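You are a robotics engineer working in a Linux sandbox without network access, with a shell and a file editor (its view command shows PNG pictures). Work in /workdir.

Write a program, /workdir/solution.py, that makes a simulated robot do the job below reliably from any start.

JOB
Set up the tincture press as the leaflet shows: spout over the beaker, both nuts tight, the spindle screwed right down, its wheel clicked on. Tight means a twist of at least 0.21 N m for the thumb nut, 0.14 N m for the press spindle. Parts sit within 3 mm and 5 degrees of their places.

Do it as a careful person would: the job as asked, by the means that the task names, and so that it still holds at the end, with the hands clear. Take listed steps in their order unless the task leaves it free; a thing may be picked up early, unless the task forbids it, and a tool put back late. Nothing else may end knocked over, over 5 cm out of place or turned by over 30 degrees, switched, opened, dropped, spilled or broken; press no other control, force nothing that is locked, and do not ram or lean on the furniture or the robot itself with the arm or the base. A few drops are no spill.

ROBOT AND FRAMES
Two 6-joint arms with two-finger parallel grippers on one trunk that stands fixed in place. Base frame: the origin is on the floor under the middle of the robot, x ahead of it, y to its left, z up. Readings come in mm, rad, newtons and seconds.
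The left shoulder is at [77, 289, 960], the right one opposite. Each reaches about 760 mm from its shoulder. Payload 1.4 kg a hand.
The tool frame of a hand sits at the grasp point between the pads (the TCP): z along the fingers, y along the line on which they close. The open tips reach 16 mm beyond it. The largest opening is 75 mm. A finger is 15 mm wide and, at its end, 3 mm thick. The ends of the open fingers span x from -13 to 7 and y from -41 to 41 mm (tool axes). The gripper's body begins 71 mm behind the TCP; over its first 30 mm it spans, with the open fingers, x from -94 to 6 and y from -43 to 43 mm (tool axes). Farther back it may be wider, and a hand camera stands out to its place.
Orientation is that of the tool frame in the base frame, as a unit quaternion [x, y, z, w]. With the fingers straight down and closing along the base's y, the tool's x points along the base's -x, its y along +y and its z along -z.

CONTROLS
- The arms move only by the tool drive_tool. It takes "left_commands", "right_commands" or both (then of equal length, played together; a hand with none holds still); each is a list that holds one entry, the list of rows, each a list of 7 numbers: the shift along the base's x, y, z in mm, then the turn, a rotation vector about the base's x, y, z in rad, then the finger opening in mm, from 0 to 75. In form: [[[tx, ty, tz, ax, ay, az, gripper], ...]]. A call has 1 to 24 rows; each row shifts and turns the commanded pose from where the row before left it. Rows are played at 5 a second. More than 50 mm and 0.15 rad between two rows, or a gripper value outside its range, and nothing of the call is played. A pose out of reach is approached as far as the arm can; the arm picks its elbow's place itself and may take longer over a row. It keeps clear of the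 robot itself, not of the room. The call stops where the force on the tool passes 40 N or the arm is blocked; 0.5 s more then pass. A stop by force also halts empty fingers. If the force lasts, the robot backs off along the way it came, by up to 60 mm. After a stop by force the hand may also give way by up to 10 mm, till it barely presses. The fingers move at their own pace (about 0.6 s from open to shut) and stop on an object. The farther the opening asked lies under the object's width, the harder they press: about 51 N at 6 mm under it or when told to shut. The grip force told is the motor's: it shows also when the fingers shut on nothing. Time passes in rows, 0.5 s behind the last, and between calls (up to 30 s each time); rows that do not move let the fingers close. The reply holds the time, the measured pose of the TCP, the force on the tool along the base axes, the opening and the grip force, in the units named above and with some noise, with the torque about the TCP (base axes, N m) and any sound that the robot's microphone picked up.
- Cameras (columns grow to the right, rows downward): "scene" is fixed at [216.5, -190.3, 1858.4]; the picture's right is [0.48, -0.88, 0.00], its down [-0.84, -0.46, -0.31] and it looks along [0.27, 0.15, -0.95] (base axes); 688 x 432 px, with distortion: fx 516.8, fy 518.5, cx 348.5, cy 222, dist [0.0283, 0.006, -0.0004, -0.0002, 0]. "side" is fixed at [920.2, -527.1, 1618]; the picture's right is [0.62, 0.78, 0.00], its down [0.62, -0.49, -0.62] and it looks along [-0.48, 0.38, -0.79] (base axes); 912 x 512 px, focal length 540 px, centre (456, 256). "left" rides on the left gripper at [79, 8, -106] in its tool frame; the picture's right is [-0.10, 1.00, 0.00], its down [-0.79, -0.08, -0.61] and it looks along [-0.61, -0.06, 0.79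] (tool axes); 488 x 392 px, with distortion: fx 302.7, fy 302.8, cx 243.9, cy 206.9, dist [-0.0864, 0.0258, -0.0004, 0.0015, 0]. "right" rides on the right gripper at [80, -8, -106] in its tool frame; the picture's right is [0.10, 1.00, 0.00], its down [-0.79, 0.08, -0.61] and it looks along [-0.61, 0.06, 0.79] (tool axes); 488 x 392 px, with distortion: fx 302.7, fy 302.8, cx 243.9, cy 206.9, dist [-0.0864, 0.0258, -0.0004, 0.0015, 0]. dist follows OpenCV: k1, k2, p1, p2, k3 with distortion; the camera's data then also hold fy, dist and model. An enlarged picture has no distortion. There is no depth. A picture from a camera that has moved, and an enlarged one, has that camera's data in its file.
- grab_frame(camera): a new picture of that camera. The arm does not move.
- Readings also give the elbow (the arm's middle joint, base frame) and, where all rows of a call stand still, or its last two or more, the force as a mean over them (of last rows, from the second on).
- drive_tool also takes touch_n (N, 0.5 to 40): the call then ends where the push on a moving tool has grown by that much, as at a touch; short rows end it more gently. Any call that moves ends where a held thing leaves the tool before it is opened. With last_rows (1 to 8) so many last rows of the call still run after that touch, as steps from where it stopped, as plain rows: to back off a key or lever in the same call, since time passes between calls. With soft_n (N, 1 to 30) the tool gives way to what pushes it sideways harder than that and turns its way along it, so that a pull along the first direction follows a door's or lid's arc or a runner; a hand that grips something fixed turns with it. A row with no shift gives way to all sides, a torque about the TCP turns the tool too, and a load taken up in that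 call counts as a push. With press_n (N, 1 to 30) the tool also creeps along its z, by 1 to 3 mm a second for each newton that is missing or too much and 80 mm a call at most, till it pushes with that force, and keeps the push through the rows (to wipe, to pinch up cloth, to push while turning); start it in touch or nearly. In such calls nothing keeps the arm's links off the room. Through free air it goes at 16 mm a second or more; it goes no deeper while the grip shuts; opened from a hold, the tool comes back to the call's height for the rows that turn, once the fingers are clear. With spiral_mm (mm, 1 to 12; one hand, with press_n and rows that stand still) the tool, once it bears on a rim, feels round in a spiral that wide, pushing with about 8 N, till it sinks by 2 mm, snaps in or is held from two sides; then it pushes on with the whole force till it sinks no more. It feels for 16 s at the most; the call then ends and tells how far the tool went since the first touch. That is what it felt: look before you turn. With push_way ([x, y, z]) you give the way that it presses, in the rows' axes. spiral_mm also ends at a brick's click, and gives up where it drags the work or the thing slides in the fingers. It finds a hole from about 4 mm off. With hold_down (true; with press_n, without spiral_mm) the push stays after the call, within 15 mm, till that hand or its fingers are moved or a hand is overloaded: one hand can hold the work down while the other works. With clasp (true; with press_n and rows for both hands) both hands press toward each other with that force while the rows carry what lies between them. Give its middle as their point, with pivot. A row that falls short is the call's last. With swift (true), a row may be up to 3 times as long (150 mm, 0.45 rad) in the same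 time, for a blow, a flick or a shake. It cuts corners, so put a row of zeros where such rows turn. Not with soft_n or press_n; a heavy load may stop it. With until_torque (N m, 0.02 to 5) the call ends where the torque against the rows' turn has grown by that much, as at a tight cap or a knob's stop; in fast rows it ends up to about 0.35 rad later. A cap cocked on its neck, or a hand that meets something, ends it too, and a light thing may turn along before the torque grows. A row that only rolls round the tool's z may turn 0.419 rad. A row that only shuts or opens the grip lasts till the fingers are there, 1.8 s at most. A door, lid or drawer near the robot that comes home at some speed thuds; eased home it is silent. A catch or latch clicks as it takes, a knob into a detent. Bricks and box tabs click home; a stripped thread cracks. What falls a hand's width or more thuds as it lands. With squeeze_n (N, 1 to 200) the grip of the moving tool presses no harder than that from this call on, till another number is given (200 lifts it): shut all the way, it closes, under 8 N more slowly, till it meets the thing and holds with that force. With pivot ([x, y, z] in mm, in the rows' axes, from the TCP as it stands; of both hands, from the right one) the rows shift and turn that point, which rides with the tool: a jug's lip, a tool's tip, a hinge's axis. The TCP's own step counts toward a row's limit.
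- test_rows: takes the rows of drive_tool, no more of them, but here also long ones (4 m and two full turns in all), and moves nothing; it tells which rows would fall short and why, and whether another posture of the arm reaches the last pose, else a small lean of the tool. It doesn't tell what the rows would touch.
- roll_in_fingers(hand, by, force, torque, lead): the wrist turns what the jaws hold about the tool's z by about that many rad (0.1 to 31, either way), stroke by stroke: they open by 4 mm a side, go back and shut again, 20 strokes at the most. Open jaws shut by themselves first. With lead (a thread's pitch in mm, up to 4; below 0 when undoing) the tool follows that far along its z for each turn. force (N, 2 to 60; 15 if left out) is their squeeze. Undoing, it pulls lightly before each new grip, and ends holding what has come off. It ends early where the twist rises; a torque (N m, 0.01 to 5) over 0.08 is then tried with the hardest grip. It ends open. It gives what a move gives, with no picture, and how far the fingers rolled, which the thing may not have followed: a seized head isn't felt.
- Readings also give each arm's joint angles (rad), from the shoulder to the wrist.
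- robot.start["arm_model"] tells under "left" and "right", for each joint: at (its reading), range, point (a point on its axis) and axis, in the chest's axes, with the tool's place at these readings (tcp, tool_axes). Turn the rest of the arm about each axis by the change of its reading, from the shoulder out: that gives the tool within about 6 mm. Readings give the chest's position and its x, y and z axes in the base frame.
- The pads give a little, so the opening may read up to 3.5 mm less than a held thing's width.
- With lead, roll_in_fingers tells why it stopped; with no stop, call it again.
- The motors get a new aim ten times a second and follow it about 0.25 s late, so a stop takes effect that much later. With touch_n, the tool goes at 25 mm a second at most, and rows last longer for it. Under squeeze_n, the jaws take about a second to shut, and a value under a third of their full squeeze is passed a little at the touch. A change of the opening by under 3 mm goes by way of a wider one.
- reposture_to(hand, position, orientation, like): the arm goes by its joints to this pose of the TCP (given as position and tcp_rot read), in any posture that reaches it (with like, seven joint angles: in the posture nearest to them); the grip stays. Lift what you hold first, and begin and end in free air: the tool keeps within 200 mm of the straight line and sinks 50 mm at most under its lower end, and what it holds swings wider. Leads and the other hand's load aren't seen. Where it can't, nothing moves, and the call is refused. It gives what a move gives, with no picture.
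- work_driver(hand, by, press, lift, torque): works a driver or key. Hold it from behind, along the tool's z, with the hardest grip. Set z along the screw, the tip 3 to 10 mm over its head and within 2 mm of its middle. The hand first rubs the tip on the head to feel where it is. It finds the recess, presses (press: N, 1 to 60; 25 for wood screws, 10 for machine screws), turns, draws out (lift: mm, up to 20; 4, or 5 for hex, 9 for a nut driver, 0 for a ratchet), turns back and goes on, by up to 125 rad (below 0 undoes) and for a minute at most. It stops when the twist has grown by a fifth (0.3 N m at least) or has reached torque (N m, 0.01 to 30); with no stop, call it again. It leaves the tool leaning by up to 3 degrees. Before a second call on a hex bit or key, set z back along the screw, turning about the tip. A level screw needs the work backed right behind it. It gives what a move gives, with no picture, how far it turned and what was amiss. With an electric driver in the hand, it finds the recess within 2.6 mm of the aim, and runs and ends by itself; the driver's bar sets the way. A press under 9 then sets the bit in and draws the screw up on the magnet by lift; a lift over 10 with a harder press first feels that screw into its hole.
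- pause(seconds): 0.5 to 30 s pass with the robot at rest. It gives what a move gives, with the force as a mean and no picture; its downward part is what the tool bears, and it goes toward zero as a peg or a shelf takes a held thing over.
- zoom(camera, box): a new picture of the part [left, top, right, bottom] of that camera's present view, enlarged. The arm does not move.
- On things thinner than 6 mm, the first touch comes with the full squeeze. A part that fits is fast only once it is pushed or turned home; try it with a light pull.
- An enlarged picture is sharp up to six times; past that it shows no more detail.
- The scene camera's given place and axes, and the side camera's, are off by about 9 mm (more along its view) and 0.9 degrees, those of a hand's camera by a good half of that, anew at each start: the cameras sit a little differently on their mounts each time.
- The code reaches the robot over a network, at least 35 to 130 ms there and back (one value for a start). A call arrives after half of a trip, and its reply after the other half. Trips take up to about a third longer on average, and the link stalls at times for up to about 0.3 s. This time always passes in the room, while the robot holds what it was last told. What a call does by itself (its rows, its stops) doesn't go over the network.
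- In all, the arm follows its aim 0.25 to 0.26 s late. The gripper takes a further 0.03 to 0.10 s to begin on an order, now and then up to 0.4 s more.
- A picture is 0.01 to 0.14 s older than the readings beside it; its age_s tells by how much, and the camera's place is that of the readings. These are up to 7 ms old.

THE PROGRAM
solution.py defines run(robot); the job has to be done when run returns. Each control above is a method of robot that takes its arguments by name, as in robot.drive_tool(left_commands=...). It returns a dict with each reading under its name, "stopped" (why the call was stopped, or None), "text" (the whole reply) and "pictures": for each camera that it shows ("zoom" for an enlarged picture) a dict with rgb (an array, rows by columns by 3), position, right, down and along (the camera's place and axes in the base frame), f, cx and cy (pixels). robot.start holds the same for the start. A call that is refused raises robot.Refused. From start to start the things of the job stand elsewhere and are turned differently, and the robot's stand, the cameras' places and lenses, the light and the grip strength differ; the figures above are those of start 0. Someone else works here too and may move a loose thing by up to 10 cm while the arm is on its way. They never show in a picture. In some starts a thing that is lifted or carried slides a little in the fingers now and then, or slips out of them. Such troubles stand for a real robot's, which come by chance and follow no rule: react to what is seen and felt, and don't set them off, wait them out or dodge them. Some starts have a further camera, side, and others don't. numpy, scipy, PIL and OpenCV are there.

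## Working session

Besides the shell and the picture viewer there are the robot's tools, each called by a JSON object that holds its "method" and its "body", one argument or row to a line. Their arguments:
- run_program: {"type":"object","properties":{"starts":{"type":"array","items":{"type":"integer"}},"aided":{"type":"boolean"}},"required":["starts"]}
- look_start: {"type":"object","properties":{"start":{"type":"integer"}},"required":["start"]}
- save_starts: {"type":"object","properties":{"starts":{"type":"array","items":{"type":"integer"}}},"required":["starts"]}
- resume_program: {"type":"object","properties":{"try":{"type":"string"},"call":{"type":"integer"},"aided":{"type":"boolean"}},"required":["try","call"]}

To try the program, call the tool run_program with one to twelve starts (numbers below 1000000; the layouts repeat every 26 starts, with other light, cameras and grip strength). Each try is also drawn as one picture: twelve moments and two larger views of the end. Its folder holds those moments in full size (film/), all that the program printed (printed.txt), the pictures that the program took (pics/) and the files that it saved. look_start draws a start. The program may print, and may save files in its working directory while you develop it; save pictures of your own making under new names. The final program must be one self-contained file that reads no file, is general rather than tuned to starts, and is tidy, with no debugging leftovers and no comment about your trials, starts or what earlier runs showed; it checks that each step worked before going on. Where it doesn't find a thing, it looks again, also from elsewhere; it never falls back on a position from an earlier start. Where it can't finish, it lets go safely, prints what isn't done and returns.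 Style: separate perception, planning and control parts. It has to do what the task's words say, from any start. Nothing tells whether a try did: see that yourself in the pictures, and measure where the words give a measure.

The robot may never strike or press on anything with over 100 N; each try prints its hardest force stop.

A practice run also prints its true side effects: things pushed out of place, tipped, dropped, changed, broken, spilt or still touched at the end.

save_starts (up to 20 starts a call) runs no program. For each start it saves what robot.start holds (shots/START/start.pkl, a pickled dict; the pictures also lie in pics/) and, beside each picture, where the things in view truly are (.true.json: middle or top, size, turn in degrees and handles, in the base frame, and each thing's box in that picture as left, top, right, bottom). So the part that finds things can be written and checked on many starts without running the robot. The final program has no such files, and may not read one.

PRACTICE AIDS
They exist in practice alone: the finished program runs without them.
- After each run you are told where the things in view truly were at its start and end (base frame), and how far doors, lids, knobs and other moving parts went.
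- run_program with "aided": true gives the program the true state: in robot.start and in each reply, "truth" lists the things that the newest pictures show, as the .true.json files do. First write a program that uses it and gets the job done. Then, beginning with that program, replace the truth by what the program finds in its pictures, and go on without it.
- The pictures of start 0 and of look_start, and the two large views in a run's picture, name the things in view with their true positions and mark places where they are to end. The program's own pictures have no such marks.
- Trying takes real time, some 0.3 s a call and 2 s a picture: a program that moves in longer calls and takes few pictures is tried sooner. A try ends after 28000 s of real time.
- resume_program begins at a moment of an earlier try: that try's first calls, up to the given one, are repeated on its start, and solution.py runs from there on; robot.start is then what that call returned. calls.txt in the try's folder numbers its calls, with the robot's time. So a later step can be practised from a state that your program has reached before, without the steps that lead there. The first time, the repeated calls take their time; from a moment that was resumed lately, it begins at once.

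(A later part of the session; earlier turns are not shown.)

```bash
cd /workdir; wc -l src/*.py dev/*.py; ls
```

```text
    23 src/00_head.py
   336 src/10_geom.py
   244 src/20_vision.py
   185 src/30_survey.py
   136 src/40_kin.py
   333 src/50_plan.py
   216 src/60_arm.py
   316 src/70_job.py
     9 dev/build.py
    22 dev/cal0.py
    21 dev/dbg.py
    24 dev/geo0.py
    39 dev/h1.py
    13 dev/h2.py
    23 dev/h3.py
    17 dev/h4.py
    27 dev/h5.py
    36 dev/hcommon.py
    18 dev/kin0.py
    34 dev/ld.py
    72 dev/lib0.py
    13 dev/mont.py
    12 dev/plot.py
    17 dev/stitch0.py
    17 dev/sv.py
    12 dev/tsv.py
   133 dev/vis0.py
  2348 total
dev
pics
runs
shots
solution.py
src
start0
```

```bash
cd /workdir; cat src/00_head.py src/10_geom.py
```

```text
"""Sets up the tincture press with two arms.

Geometry    rigid motions and the shapes of the parts and of the hand
Perception  finds the parts and measures their poses by fitting their outlines to pictures
Planning    arm model, clearance, choice of grasps, paths and the place for the base
Control     arm motions, the single skills and the job

Lengths are in mm, angles in rad; a pose is a 4 x 4 matrix in the base frame.
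"""
import heapq
import itertools
from functools import cache, cached_property

import cv2
import numpy as np
from scipy.optimize import least_squares
from scipy.spatial.transform import Rotation


class Setback(Exception):
    """A step did not work out; it may be tried again."""


# ======================================================================================
# Geometry
# ======================================================================================

TABLE = 740.0
BOARD_TOP = TABLE + 8.0
UP = np.array([0.0, 0.0, 1.0])
norm, inverse = np.linalg.norm, np.linalg.inv


def shift(x=0.0, y=0.0, z=0.0):
    """Translation; the arguments may be arrays."""
    x, y, z = np.broadcast_arrays(x, y, z)
    pose = np.zeros(x.shape + (4, 4)) + np.eye(4)
    pose[..., 0, 3], pose[..., 1, 3], pose[..., 2, 3] = x, y, z
    return pose


def spin(axis, angle):
    """Rotation about 'x', 'y' or 'z'; the angle may be an array."""
    i, j = {'x': (1, 2), 'y': (2, 0), 'z': (0, 1)}[axis]
    pose = np.zeros(np.shape(angle) + (4, 4)) + np.eye(4)
    pose[..., i, i] = pose[..., j, j] = np.cos(angle)
    pose[..., j, i] = np.sin(angle)
    pose[..., i, j] = -np.sin(angle)
    return pose


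def motion(vector):
    """Pose from a rotation vector and a shift."""
    pose = shift(*vector[3:])
    pose[:3, :3] = Rotation.from_rotvec(vector[:3]).as_matrix()
    return pose


def as_vector(pose):
    return np.concatenate([Rotation.from_matrix(pose[..., :3, :3]).as_rotvec(), pose[..., :3, 3]], -1)


def apply(pose, points):
    """Points (n, 3) under one pose or under an array of poses."""
    return np.asarray(points, float) @ np.swapaxes(pose[..., :3, :3], -1, -2) + pose[..., None, :3, 3]


def place(pose, point=(0.0, 0.0, 0.0)):
    return pose[..., :3, :3] @ np.asarray(point, float) + pose[..., :3, 3]


def heading(pose):
    return np.arctan2(pose[..., 1, 0], pose[..., 0, 0])


def lean(pose):
    """Angle between the z axis of a pose and the vertical."""
    return np.arccos(np.clip(pose[..., 2, 2], -1, 1))


def wrap(angle):
    return (angle + np.pi) % (2 * np.pi) - np.pi


def turned_about(point, rotation_vector):
    return shift(*point) @ motion(np.r_[rotation_vector, 0, 0, 0]) @ shift(*-np.asarray(point))


def between(first, last, count):
    """Poses on the straight way from first (left out) to last."""
    step = as_vector(inverse(first) @ last)
    return np.array([first @ motion(step * k / count) for k in range(1, count + 1)])


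def lathe(*profile, at=(0.0, 0.0)):
    """A turned body, given by the corners (radius, height) of its section, anticlockwise."""
    return np.array(profile, float), np.array(at, float)


def ring(x, y, radius, z, step):
    """Points on a level circle, and its directions there."""
    a = np.linspace(0, 2 * np.pi, max(10, int(2 * np.pi * radius / step)), endpoint=False)
    return np.c_[x + radius * np.cos(a), y + radius * np.sin(a), z + 0 * a], np.c_[-np.sin(a), np.cos(a), 0 * a]


class Shape:
    """A rigid body of turned pieces, boxes and further edges (wires), with its origin in the middle of its foot."""

    def __init__(self, lathes=(), boxes=(), wires=()):
        self.boxes = np.array(boxes, float).reshape(-1, 2, 3)
        self.lines = [pair for wire in wires for pair in zip(np.array(wire, float), np.array(wire[1:], float))]
        for box, k, i, j in itertools.product(self.boxes, range(3), range(2), range(2)):
            line = box.copy()
            line[:, k - 1], line[:, k - 2] = box[i, k - 1], box[j, k - 2]
            self.lines.append(line)
        circles, self.bends, flanks, tubes = [], [], [], []
        for profile, at in lathes:
            pairs = list(zip(profile, np.roll(profile, -1, 0)))
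            normals = [np.array([b[1] - a[1], a[0] - b[0]]) / norm(b - a) for a, b in pairs]
            for (r, z), before, after in zip(profile, np.roll(normals, 1, 0), normals):
                if r > 0 and before @ after > 0.9:
                    self.bends.append(((*at, r, z), np.array([before, after])))
                elif r > 0:
                    circles.append((*at, r, z))
            flanks += [(*at, *a, *b) for a, b in pairs if b[1] > a[1] and min(a[0], b[0]) > 0]
            levels = np.unique(profile[:, 1])
            for low, high in zip(levels, levels[1:]):
                walls = [(a, b) for a, b in pairs if min(a[1], b[1]) <= low and max(a[1], b[1]) >= high]
                slices = 1 + int(max(abs(a[0] - b[0]) for a, b in walls) / 3)
                cuts = np.linspace(low, high, slices + 1)
                for z0, z1 in zip(cuts, cuts[1:]):
                    radii = np.sort([[a[0] + (b[0] - a[0]) * (z - a[1]) / (b[1] - a[1]) for a, b in walls]
                                     for z in (z0, z1)])
                    inner, outer = radii[:, 0].max(), radii[:, -1].min()
                    tubes.append((*at, min(inner, outer - 0.7), outer, z0, z1))
        self.circles, self.flanks = np.reshape(circles, (-1, 4)), np.reshape(flanks, (-1, 6))
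        self.tubes = np.reshape(tubes, (-1, 6))
        self.samples = {}
        points = np.vstack([self.creases(3.0)[0]] + [ring(*circle, 3.0)[0] for circle, _ in self.bends])
        self.skin = points
        self.middle = (points.min(0) + points.max(0)) / 2
        self.radius = norm(points - self.middle, axis=1).max()
        self.height = points[:, 2].max()
        self.spread = norm(points[:, :2], axis=1).max()
        self.symmetric = not self.lines and not self.circles[:, :2].any()

    def creases(self, step):
        """Points on the sharp edges, and the directions of the edges there."""
        if step not in self.samples:
            rings = [ring(*circle, step) for circle in self.circles]
            points, tangents = [entry[0] for entry in rings], [entry[1] for entry in rings]
            for first, last in self.lines:
                count = max(1, int(norm(last - first) / step))
                points.append(first + (np.arange(count)[:, None] + 0.5) / count * (last - first))
                tangents.append(np.tile((last - first) / norm(last - first), (count, 1)))
            self.samples[step] = np.vstack(points), np.vstack(tangents)
        return self.samples[step]

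    def outline(self, eye, step):
        """The creases together with the silhouettes of the turned pieces as seen from eye."""
        points, tangents = ([part] for part in self.creases(step))
        for circle, normals in self.bends:
            round_points, along = ring(*circle, step)
            view = eye - round_points
            facing = np.c_[(view * np.cross(along, UP)).sum(1), view[:, 2]] @ normals.T
            points.append(round_points[facing.prod(1) < 0])
            tangents.append(along[facing.prod(1) < 0])
        for x, y, r0, z0, r1, z1 in self.flanks:
            cosine = (r0 + (r1 - r0) * (eye[2] - z0) / (z1 - z0)) / (np.hypot(eye[0] - x, eye[1] - y) + 1e-9)
            count = int(np.hypot(r1 - r0, z1 - z0) / step)
            if abs(cosine) < 1 and count:
                for a in np.arctan2(eye[1] - y, eye[0] - x) + np.arccos(cosine) * np.array([1, -1]):
                    out = np.array([np.cos(a), np.sin(a), 0])
                    way = (r1 - r0) * out + (z1 - z0) * UP
                    points.append([x, y, z0] + r0 * out + (np.arange(count)[:, None] + 0.5) / count * way)
                    tangents.append(np.tile(way / norm(way), (count, 1)))
        return np.vstack(points), np.vstack(tangents)

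    def hides(self, points, eye, skin=0.15):
        """Which of the points have a piece of the body between them and the eye."""
        ray = (eye - points)[:, None] + 1e-9
        start = points[:, None]
        hidden = np.zeros(len(points), bool)
        if len(self.tubes):
            inner, outer, low, high = self.tubes[:, 2:].T
            ends = np.stack([(low + skin - start[..., 2]), (high - skin - start[..., 2])]) / ray[..., 2]
            near, far = np.maximum(ends.min(0), 0), np.minimum(ends.max(0), 1)
            off = start[..., :2] - self.tubes[:, :2]
            a, b, c = (ray[..., :2] ** 2).sum(-1), (off * ray[..., :2]).sum(-1), (off ** 2).sum(-1)
            least, first, last = (c + t * (2 * b + t * a) for t in (np.clip(-b / a, near, far), near, far))
            beyond_bore = (inner == 0) | (np.maximum(first, last) > (inner + skin) ** 2)
            hidden |= ((near < far) & (least < (outer - skin) ** 2) & beyond_bore).any(1)
        if len(self.boxes):
            ends = np.stack([self.boxes[:, 0] + skin - start, self.boxes[:, 1] - skin - start]) / ray
            hidden |= (np.maximum(ends.min(0).max(-1), 0) < np.minimum(ends.max(0).min(-1), 1)).any(1)
        return hidden

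    def distance(self, points):
        """Signed distance of the points from the body."""
        least = np.full(len(points), np.inf)
        for x, y, inner, outer, low, high in self.tubes:
            r = np.hypot(points[:, 0] - x, points[:, 1] - y)
            across = np.maximum(r - outer, inner - r) if inner else r - outer
            along = np.maximum(points[:, 2] - high, low - points[:, 2])
            outside = np.hypot(np.maximum(across, 0), np.maximum(along, 0))
            least = np.minimum(least, outside + np.minimum(np.maximum(across, along), 0))
        for low, high in self.boxes:
            gap = np.maximum(points - high, low - points)
            least = np.minimum(least, norm(np.maximum(gap, 0), axis=1) + np.minimum(gap.max(1), 0))
        return least


class Easel(Shape):
    """A sheet that leans back over a foot plate; the room under it counts as filled."""

    def __init__(self, width, depth, height, top):
        x, y = width / 2, depth / 2
        super().__init__(wires=[[(-x, -y, 3), (x, -y, 3), (x, top, height), (-x, top, height), (-x, -y, 3)]])
        self.hull = Shape(boxes=[((-x, -y, 0), (x, y, height))])
        self.foot, self.normal = np.array([0, -y, 5]), np.array([0, -height, top + y]) / np.hypot(height, top + y)
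        self.middle, self.radius = self.hull.middle, self.hull.radius

    def distance(self, points):
        return np.maximum(self.hull.distance(points), (points - self.foot) @ self.normal)


POST_X, POST_Y, POST_TOP, SHOULDER = 66.3, 31.3, 189.0, 103.8
RING_Y, PLATE, BEAKER_SEAT, PAN_SEAT = -39.3, 11.8, 14.0, 70.0
POST = (0, PLATE), (9, PLATE), (9, SHOULDER), (4.9, SHOULDER), (4.9, POST_TOP), (0, POST_TOP)
BAR_SEAT, BAR_TOP, BUSH_TOP = 161.8, 15.8, 21.0

SHAPES = {
    'base': Shape([lathe(*POST, at=(POST_X, POST_Y)), lathe(*POST, at=(-POST_X, POST_Y)),
                   lathe((0, PLATE), (30, PLATE), (21.9, 23), (21.9, 60.5), (30, 69.3), (30, 74.9), (24.9, 74.9),
                         (24.9, PAN_SEAT), (0, PAN_SEAT), at=(0, POST_Y)),
                   lathe((23.3, PLATE), (26.9, PLATE), (26.9, 17.5), (23.3, 17.5), at=(0, RING_Y))],
                  [((-88, -69, 0), (88, 69, PLATE))]),
    'beaker': Shape([lathe((0, 0), (22, 0), (22, 42), (19.4, 42), (19.4, 3.6), (0, 3.6))]),
    'strainer': Shape([lathe((0, 0), (13, 0), (16, 6), (16, 14.6), (23.5, 14.6), (23.5, 23), (22.15, 23),
                             (22.15, 16), (14.7, 16), (14.7, 7), (9.5, 1.5), (0, 1.5))]),
    'pan': Shape([lathe((0, 0), (24, 0), (24, 5.5), (42, 5.5), (42, 23), (40.5, 23), (40.5, 10), (0, 10))],
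                 [((7, -66.6, 7), (9.3, -41, 22.2)), ((-9.3, -66.6, 7), (-7, -41, 22.2))]),
    'basket': Shape([lathe((26.7, 0), (29, 0), (29, 56), (26.7, 56))]),
    'pouch': Shape([lathe((0, 0), (17, 0), (22.1, 2.4), (24.1, 8.5), (24.1, 35.5), (22.1, 41.6), (17, 44), (0, 44))]),
    'ram': Shape([lathe((0, 0), (25.5, 0), (25.5, 12.6), (10.8, 12.6), (10.8, 34), (0, 34))]),
    'sleeve': Shape([lathe((6.2, 0), (9.9, 0), (9.9, 58), (6.2, 58))]),
    'bar': Shape([lathe((8.6, BAR_TOP), (13, BAR_TOP), (13, BUSH_TOP), (8.6, BUSH_TOP))]
                 + [lathe((5.7, 0), (5.71, 0), (5.7, BAR_TOP), at=(x, 0)) for x in (-POST_X, POST_X)],
                 [((-82, -15, 0), (82, 15, BAR_TOP))]),
    'nut': Shape([lathe((5.2, 0), (9, 0), (9, 4), (14.8, 4), (14.8, 16), (5.2, 16))]),
    'spindle': Shape([lathe((0, 0), (6.5, 0), (6.5, 44.7), (13.7, 44.7), (13.7, 56.8), (5.9, 56.8), (5.9, 67),
                            (0, 67))]),
    'wheel': Shape([lathe((0, 0), (12, 0), (12, 12.4), (27.5, 12.4), (27.5, 19.4), (26, 24), (0, 24))]),
    'board': Shape(boxes=[((-125, -160, 0), (125, 160, 8))]),
    'leaflet': Easel(420, 193, 265, 56),
    'ring': Shape([lathe((16.6, 0), (24, 0), (24, 17), (16.6, 17))]),
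    'block': Shape([lathe((7.6, 23.9), (7.61, 23.9), (7.6, 24))], [((-20, -20, 0), (20, 20, 24))]),
    'pin': Shape([lathe((0, 0), (4.5, 0), (4.5, 14), (0, 14))]),
    'trunk': Shape([lathe((0, 860), (35, 860), (35, 1800), (0, 1800), at=(-60, 0))],
                   [((-100, -415, 790), (162, 415, 858))]),
    'finger': Shape(wires=[[(5.8, 0, 15.1), (5.8, 2.7, 15.1), (5.8, 5.2, 1.1), (6, 7.4, -12), (6.2, 12.6, -24.9),
                            (6, 18.6, -38.9)],
                           [(-5.1, 0, 15.1), (-12.8, 0, 7.1), (-23.2, 0.3, -4.9), (-38, 1.4, -20.9), (-49, 2, -35)]]),
}


class Thing:
    """A body in the room, as far as it is known."""

    def __init__(self, kind, pose):
        self.kind, self.pose = kind, pose

    @property
    def shape(self):
        return SHAPES[self.kind]

    @property
    def middle(self):
        return place(self.pose, self.shape.middle)


# The leans, in degrees, in which a part can rest on a level face.
RESTS = {'beaker': (0, 90, 180), 'strainer': (0, 47, 180), 'pan': (0, 180), 'basket': (0, 90), 'pouch': (0, 90),
         'ram': (0, 124.5, 180), 'sleeve': (0, 90), 'bar': (0,), 'nut': (0, 90, 180), 'spindle': (0, 81),
         'wheel': (0, 38.5, 90, 180)}


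def levelled(part):
    """The part's pose, tipped about its middle into the nearest of its rests."""
    tip = min((np.radians(RESTS[part.kind]) - lean(part.pose)), key=abs)
    axis = np.cross(UP, part.pose[:3, 2]) + 1e-12
    return turned_about(part.middle, tip * axis / norm(axis)) @ part.pose


def ground(points, things):
    """Height of the table, a board or the base's plate under each point."""
    height = np.full(points.shape[:-1], TABLE)
    for thing in things:
        if thing.kind in ('board', 'base'):
            corner = thing.shape.boxes[0, 1]
            inside = (corner[:2] - abs(apply(inverse(thing.pose), points)[..., :2])).min(-1)
            height = np.maximum(height, TABLE + corner[2] * np.clip(inside / 2 + 0.5, 0, 1))
    return height


def rest(part, things, tipping=True):
    """The pose in which the part comes to rest where it is; over an edge it tips as long as that lowers it."""
    pose = levelled(part)
    points = apply(pose, part.shape.skin) - part.middle
    if not tipping:
        return shift(z=ground(part.middle[None], things)[0] - part.middle[2] - points[:, 2].min()) @ pose
    points = points[points[:, 2] < points[:, 2].min() + 20]
    ways, tips = np.arange(24) * np.pi / 12, np.radians(np.arange(0, 36, 2))
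    turns = spin('z', ways)[:, None] @ spin('y', tips) @ spin('z', -ways)[:, None]
    tipped = apply(turns, points) + part.middle
    rises = (ground(tipped, things) - tipped[..., 2]).max(-1)
    falling = np.cumprod(rises < np.minimum.accumulate(rises, 1) + 0.6, 1) > 0
    best = np.unravel_index(np.where(falling, rises + 2 * tips, np.inf).argmin(), rises.shape)
    return shift(*part.middle + rises[best] * UP) @ turns[best] @ shift(*-part.middle) @ pose


FINGERTIP = 16.0
FINGER_BACK = (-72, -57, -52, -39, -17, 8, 16), (-96, -96, -75, -50, -30, -10, -3)
FINGER_THICKNESS = (-44, -26, -11, 1, 16), (25, 14, 8, 5, 3)


def finger_balls():
    """Balls (x, y, z, radius) that fill the finger on the +y side of the shut hand."""
    balls, z = [], FINGERTIP - 2
    while z > -72:
        r = max(2.0, np.interp(z, *FINGER_THICKNESS) / 2)
        back = np.interp(z, *FINGER_BACK)
        balls += [(x, r, z, r) for x in np.linspace(back + r, 7 - r, 1 + int((7 - back) / (1.7 * r)))]
        z -= 1.7 * r
    return np.array(balls)


FINGER = finger_balls()
PALM = np.array([(x, y, -81, 11) for x in np.linspace(-85, -3, 6) for y in np.linspace(-34, 34, 5)]
                + [(-44, 0, z, 31) for z in (-105, -130)] + [(x, 0, -122, 12) for x in range(-10, 70, 15)]
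                + [(85, 0, -120, 26), (-44, 0, -185, 56)], float)


def hand_balls(opening):
    finger = FINGER + [0, opening / 2, 0, 0]
    return np.vstack([finger, finger * [1, -1, 1, 1], PALM])


def behind_fingers(points, eye, opening):
    """Which of the points a finger hides from the eye, all in tool axes."""
    hidden = np.zeros(len(points), bool)
    for side, depth in itertools.product((-1, 1), (0.3, 3.5, 8, 14)):
        t = (side * (opening / 2 + depth) - points[:, 1]) / (eye[1] - points[:, 1] + 1e-9)
        x, _, z = (points + t[:, None] * (eye - points)).T
        hidden |= ((t > 0) & (t < 1) & (z < FINGERTIP + 2) & (x < 9) & (x > np.interp(z, *FINGER_BACK) - 2)
                   & (depth < np.interp(z, *FINGER_THICKNESS) + 2))
    return hidden
```

```bash
cd /workdir; cat src/20_vision.py
```

```text
# ======================================================================================
# Perception: pictures and outline fitting
# ======================================================================================

DIRECTIONS = 8


def given_camera_pose(data):
    u, _, vt = np.linalg.svd(np.c_[data['right'], data['down'], data['along']])
    pose = shift(*data['position'])
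    pose[:3, :3] = u @ vt
    return pose


class Picture:
    """An undistorted picture with the pose of its camera; a hand's picture also knows the fingers."""

    def __init__(self, rgb, focal, centre, pose, mount=None, opening=0.0):
        self.rgb, self.focal, self.centre, self.pose = rgb, focal, np.array(centre) - 0.5, pose
        self.mount, self.opening = mount, opening
        self.size = np.array(rgb.shape[1::-1])
        self.blank = np.zeros(rgb.shape[:2], bool)

    @cached_property
    def halved(self):
        half = Picture(cv2.resize(self.rgb, None, fx=0.5, fy=0.5, interpolation=cv2.INTER_AREA), self.focal / 2,
                       (self.centre + 0.5) / 2, self.pose, self.mount, self.opening)
        half.blank = self.blank[::2, ::2][:half.size[1], :half.size[0]]
        return half

    @property
    def eye(self):
        return self.pose[:3, 3]

    def pixels(self, points):
        local = (points - self.eye) @ self.pose[:3, :3]
        return local[..., :2] / np.maximum(local[..., 2:], 1.0) * self.focal + self.centre

    def shows(self, pixels, border=4):
        return ((pixels > border) & (pixels < self.size - 1 - border)).all(-1)

    def on_level(self, pixels, height):
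        """Where the rays through the pixels meet a level plane."""
        flat = (np.asarray(pixels, float) - self.centre) / self.focal
        rays = np.concatenate([flat, np.ones_like(flat[..., :1])], -1) @ self.pose[:3, :3].T
        return self.eye + rays * (height - self.eye[2]) / rays[..., 2:]

    def scale(self, point):
        """Pixels for each mm at a point."""
        return self.focal / max((point - self.eye) @ self.pose[:3, 2], 30.0)

    @cached_property
    def gradients(self):
        """Products (xx, xy, yy) of the colour gradients, in units of a just noticeable edge."""
        image = cv2.GaussianBlur(self.rgb.astype(np.float32), (0, 0), 0.8)
        gx, gy = cv2.Sobel(image, -1, 1, 0, scale=1 / 8), cv2.Sobel(image, -1, 0, 1, scale=1 / 8)
        level = cv2.GaussianBlur(image.mean(2), (0, 0), 6) + 8
        products = np.dstack([(gx * gx).sum(2), (gx * gy).sum(2), (gy * gy).sum(2)]) / level[..., None]
        products[self.blank] = 0
        grain = np.median((products[::4, ::4, 0] + products[::4, ::4, 2])[~self.blank[::4, ::4]])
        return products / np.float32(0.12 + 4 * grain)

    @cached_property
    def edge_maps(self):
        """For each direction of the normal, how well each pixel lies on such an edge (0 to 1)."""
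        xx, xy, yy = cv2.split(self.gradients)
        maps = []
        for angle in np.arange(DIRECTIONS) * np.pi / DIRECTIONS:
            c, s = np.float32(np.cos(angle)), np.float32(np.sin(angle))
            across = c * c * xx + 2 * c * s * xy + s * s * yy
            maps.append(cv2.GaussianBlur(across / (across + 1.5) * (across / (xx + yy + 1e-4)) ** 3, (0, 0), 1.2))
        return maps

    def nearest_edges(self, pixels, normals, width):
        """For each point, the distance along its normal to the best edge nearby, and that edge's weight."""
        steps = np.arange(-int(2.5 * width) - 2, int(2.5 * width) + 3, dtype=np.float32)
        where = (pixels[:, None] + steps[:, None] * normals[:, None]).astype(np.float32)
        xx, xy, yy = cv2.split(cv2.remap(self.gradients, where[..., 0], where[..., 1], cv2.INTER_LINEAR))
        c, s = normals[:, :1], normals[:, 1:]
        across = np.maximum(c * c * xx + 2 * c * s * xy + s * s * yy, 0)
        strength = np.sqrt(across)
        before, here, after = strength[:, :-2], strength[:, 1:-1], strength[:, 2:]
        peak = (here >= before) & (here > after)
        offset = steps[1:-1] + peak * 0.5 * (before - after) / np.minimum(before - 2 * here + after, -1e-6)
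        quality = (across / (across + 1) * (across / (xx + yy + 1e-4)) ** 3)[:, 1:-1]
        weight = peak * quality * np.exp(-0.5 * (offset / width) ** 2)
        best = np.arange(len(pixels)), weight.argmax(1)
        return offset[best], weight[best]


def visible_edges(picture, things, hiders=(), spacing=5.0):
    """Points and directions of those edges of the things that the picture can show."""
    points, tangents = [], []
    for thing in things:
        step = 1.5 ** round(np.log(spacing / picture.scale(thing.middle)) / np.log(1.5))
        p, t = thing.shape.outline(place(inverse(thing.pose), picture.eye), step)
        points.append(apply(thing.pose, p))
        tangents.append(t @ thing.pose[:3, :3].T)
    points, tangents = np.vstack(points), np.vstack(tangents)
    seen = picture.shows(picture.pixels(points))
    for thing in (*things, *hiders):
        back = inverse(thing.pose)
        seen[seen] = ~thing.shape.hides(apply(back, points[seen]), place(back, picture.eye))
    if picture.mount is not None:
        to_tool = picture.mount @ inverse(picture.pose)
        seen &= ~behind_fingers(apply(to_tool, points), picture.mount[:3, 3], picture.opening)
    return points[seen], tangents[seen]


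def edge_normals(picture, points, tangents):
    pixels = picture.pixels(points)
    along = picture.pixels(points + 0.1 * tangents) - pixels
    return pixels, along[:, ::-1] * [1, -1] / (norm(along, axis=1, keepdims=True) + 1e-12)


def moved(things, move):
    return [Thing(thing.kind, move @ thing.pose) for thing in things]


def fit(pictures, things, frame, doubt, hiders=(), widths=(6, 4, 2.5, 1.5, 1.2)):
    """The rigid motion that lays the things' edges on those of the pictures, and how well they lie (0 to 1).

    things may also hold a list for each picture. doubt holds the expected size of the three turns
    and three shifts, in the axes of frame.
    """
    prior = np.diag(1 / np.array(doubt, float) ** 2)
    groups = things if isinstance(things[0], list) else [things] * len(pictures)
    change, to_frame, score = np.eye(4), inverse(frame), 0.0
    for width in widths:
        start = frame @ change @ to_frame
        edges = [(picture, *visible_edges(picture, moved(group, start), hiders))
                 for picture, group in zip(pictures, groups)]
        edges = [entry for entry in edges if len(entry[1]) >= 8]
        if not edges:
            return np.eye(4), 0.0
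        for _ in range(3):
            since = frame @ change @ to_frame @ inverse(start)
            matrix, vector, weights = prior.copy(), -prior @ as_vector(change), []
            for picture, points, tangents in edges:
                points = apply(since, points)
                pixels, normals = edge_normals(picture, points, tangents @ since[:3, :3].T)
                offset, weight = picture.nearest_edges(pixels, normals, width)
                slope = np.c_[normals * picture.focal, -((pixels - picture.centre) * normals).sum(1)]
                slope /= ((points - picture.eye) @ picture.pose[:3, 2])[:, None]
                slope = slope @ (to_frame @ picture.pose)[:3, :3].T
                jacobian = np.c_[np.cross(apply(to_frame, points), slope), slope]
                trust = weight / (2 * width) ** 2
                matrix += jacobian.T @ (jacobian * trust[:, None])
                vector += jacobian.T @ (trust * offset)
                weights.append(weight)
            change = motion(np.linalg.solve(matrix, vector)) @ change
            score = float(np.concatenate(weights).mean())
    return frame @ change @ to_frame, score


def slide_search(picture, things, reach, hiders=(), level=True):
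    """The shift (level, or across the view), up to reach mm, under which the edges match best, and that match."""
    points, tangents = visible_edges(picture, things, hiders)
    if len(points) < 8:
        return np.eye(4), 0.0
    middle = points.mean(0)
    span = int(reach * picture.scale(middle)) + 1
    pixels, normals = edge_normals(picture, points, tangents)
    pixels = np.round(pixels).astype(int)
    turns = np.round(np.arctan2(normals[:, 1], normals[:, 0]) / np.pi * DIRECTIONS).astype(int) % DIRECTIONS
    low, high = pixels.min(0) - span, pixels.max(0) + span + 1
    start, stop = np.maximum(low, 0), np.minimum(high, picture.size)
    window = np.zeros((DIRECTIONS, *(high - low)[::-1]), np.float32)
    for k, edge_map in enumerate(picture.edge_maps):
        window[k, start[1] - low[1]:stop[1] - low[1], start[0] - low[0]:stop[0] - low[0]] = \
            edge_map[start[1]:stop[1], start[0]:stop[0]]
    total = np.zeros((2 * span + 1, 2 * span + 1), np.float32)
    for (x, y), k in zip(pixels - low - span, turns):
        total += window[k, y:y + 2 * span + 1, x:x + 2 * span + 1]
    y, x = np.unravel_index(total.argmax(), total.shape)
    if level:
        offset = picture.on_level(picture.pixels(middle) + [x - span, y - span], middle[2]) - middle
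    else:
        offset = picture.pose[:3, :2] @ [x - span, y - span] / picture.scale(middle)
    return shift(*offset), float(total.max()) / len(points)


def refine(picture, thing, doubt=(0.005, 0.005, 0.1, 5, 5, 2), hiders=(), widths=(4, 2.5, 1.5, 1.2)):
    """(score, thing) after fitting it to the picture."""
    move, score = fit([picture], [thing], shift(*thing.middle), doubt, hiders, widths)
    return score, Thing(thing.kind, move @ thing.pose)


def slid(picture, thing, reach, hiders=()):
    """(score, thing) after the level shift that matches best."""
    move, score = slide_search(picture, [thing], reach, hiders)
    return score, Thing(thing.kind, move @ thing.pose)


def best_of(found):
    return max(found, key=lambda entry: entry[0])


def locate(picture, part, things, reach):
    """(score, thing) of a loose part within reach of its supposed place among the things."""
    hiders = [thing for thing in things if thing.kind != 'board' and norm(thing.middle - part.middle) < 300]
    part = slid(picture, part, reach, hiders)[1]
    if not part.shape.symmetric or abs(part.pose[2, 2]) < 0.7:
        turns = np.radians(np.arange(0, 360, 4) if part.kind == 'pan' else np.arange(-15, 16, 3))
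        middle = place(part.pose) if part.kind == 'pan' else part.middle
        part = best_of(slid(picture, Thing(part.kind, turned_about(middle, turn * UP) @ part.pose), 6, hiders)
                       for turn in turns)[1]
    guesses = [rest(part, things, tipping=False)]
    for x, y in ((0, 0), (5, 0), (-5, 0), (0, 5), (0, -5), (9, 0), (-9, 0), (0, 9), (0, -9)):
        pose = rest(Thing(part.kind, shift(x, y) @ part.pose), things)
        if all(norm(as_vector(inverse(other) @ pose) / [0.1, 0.1, 0.1, 99, 99, 4]) > 1 for other in guesses):
            guesses.append(pose)
    found = []
    for pose in guesses:
        thing = slid(picture, Thing(part.kind, pose), 12, hiders)[1]
        score, thing = refine(picture, thing, (0.04, 0.04, 0.1, 4, 4, 2), hiders, (6, 4, 2.5, 1.5, 1.2))
        seen, whole = (len(visible_edges(picture, [thing], others)[0]) for others in (hiders, ()))
        unrest = norm(as_vector(inverse(thing.pose) @ rest(thing, things)) / [0.3, 0.3, 99, 99, 99, 8])
        found.append((score * np.sqrt(seen / max(whole, 1)) - 0.04 * min(unrest, 1), thing))
    return best_of(found)


def locate_held(picture, part, tool, hiders=(), loose=False):
    """Pose of a part between the fingers, and how well it fits; a loose one may have swung far round the pads."""
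    pads = tool @ shift(z=8)
    best = part.pose, 0.0
    for swing in (None, 0.0) + ((-0.2, 0.2, -0.45, 0.45) if loose else ()):
        guess = pads @ spin('y', swing or 0.0) @ inverse(pads) @ part.pose
        if swing is not None:
            guess = slide_search(picture, [Thing(part.kind, guess)], 7, hiders, level=False)[0] @ guess
        move, score = fit([picture], [Thing(part.kind, guess)], pads, (0.03, 0.06, 0.03, 2, 1.5, 2), hiders)
        if score > best[1] + (0.08 if swing else 0.01):
            best = move @ guess, score
    return best


def measure_mount(pictures, openings):
    """The camera's true pose in the tool frame from pictures of its fingers (posed in tool axes), and the match."""
    mount, mirror = pictures[0].pose, np.diag([1.0, -1.0, 1.0, 1.0])
    fingers = [[Thing('finger', side @ shift(y=opening / 2)) for side in (np.eye(4), mirror)] for opening in openings]
    move, score = fit(pictures, fingers, mount, [0.007] * 3 + [3, 3, 8], widths=(25, 18, 12, 8, 5, 3, 2, 1.5))
    return inverse(move) @ mount, score
```

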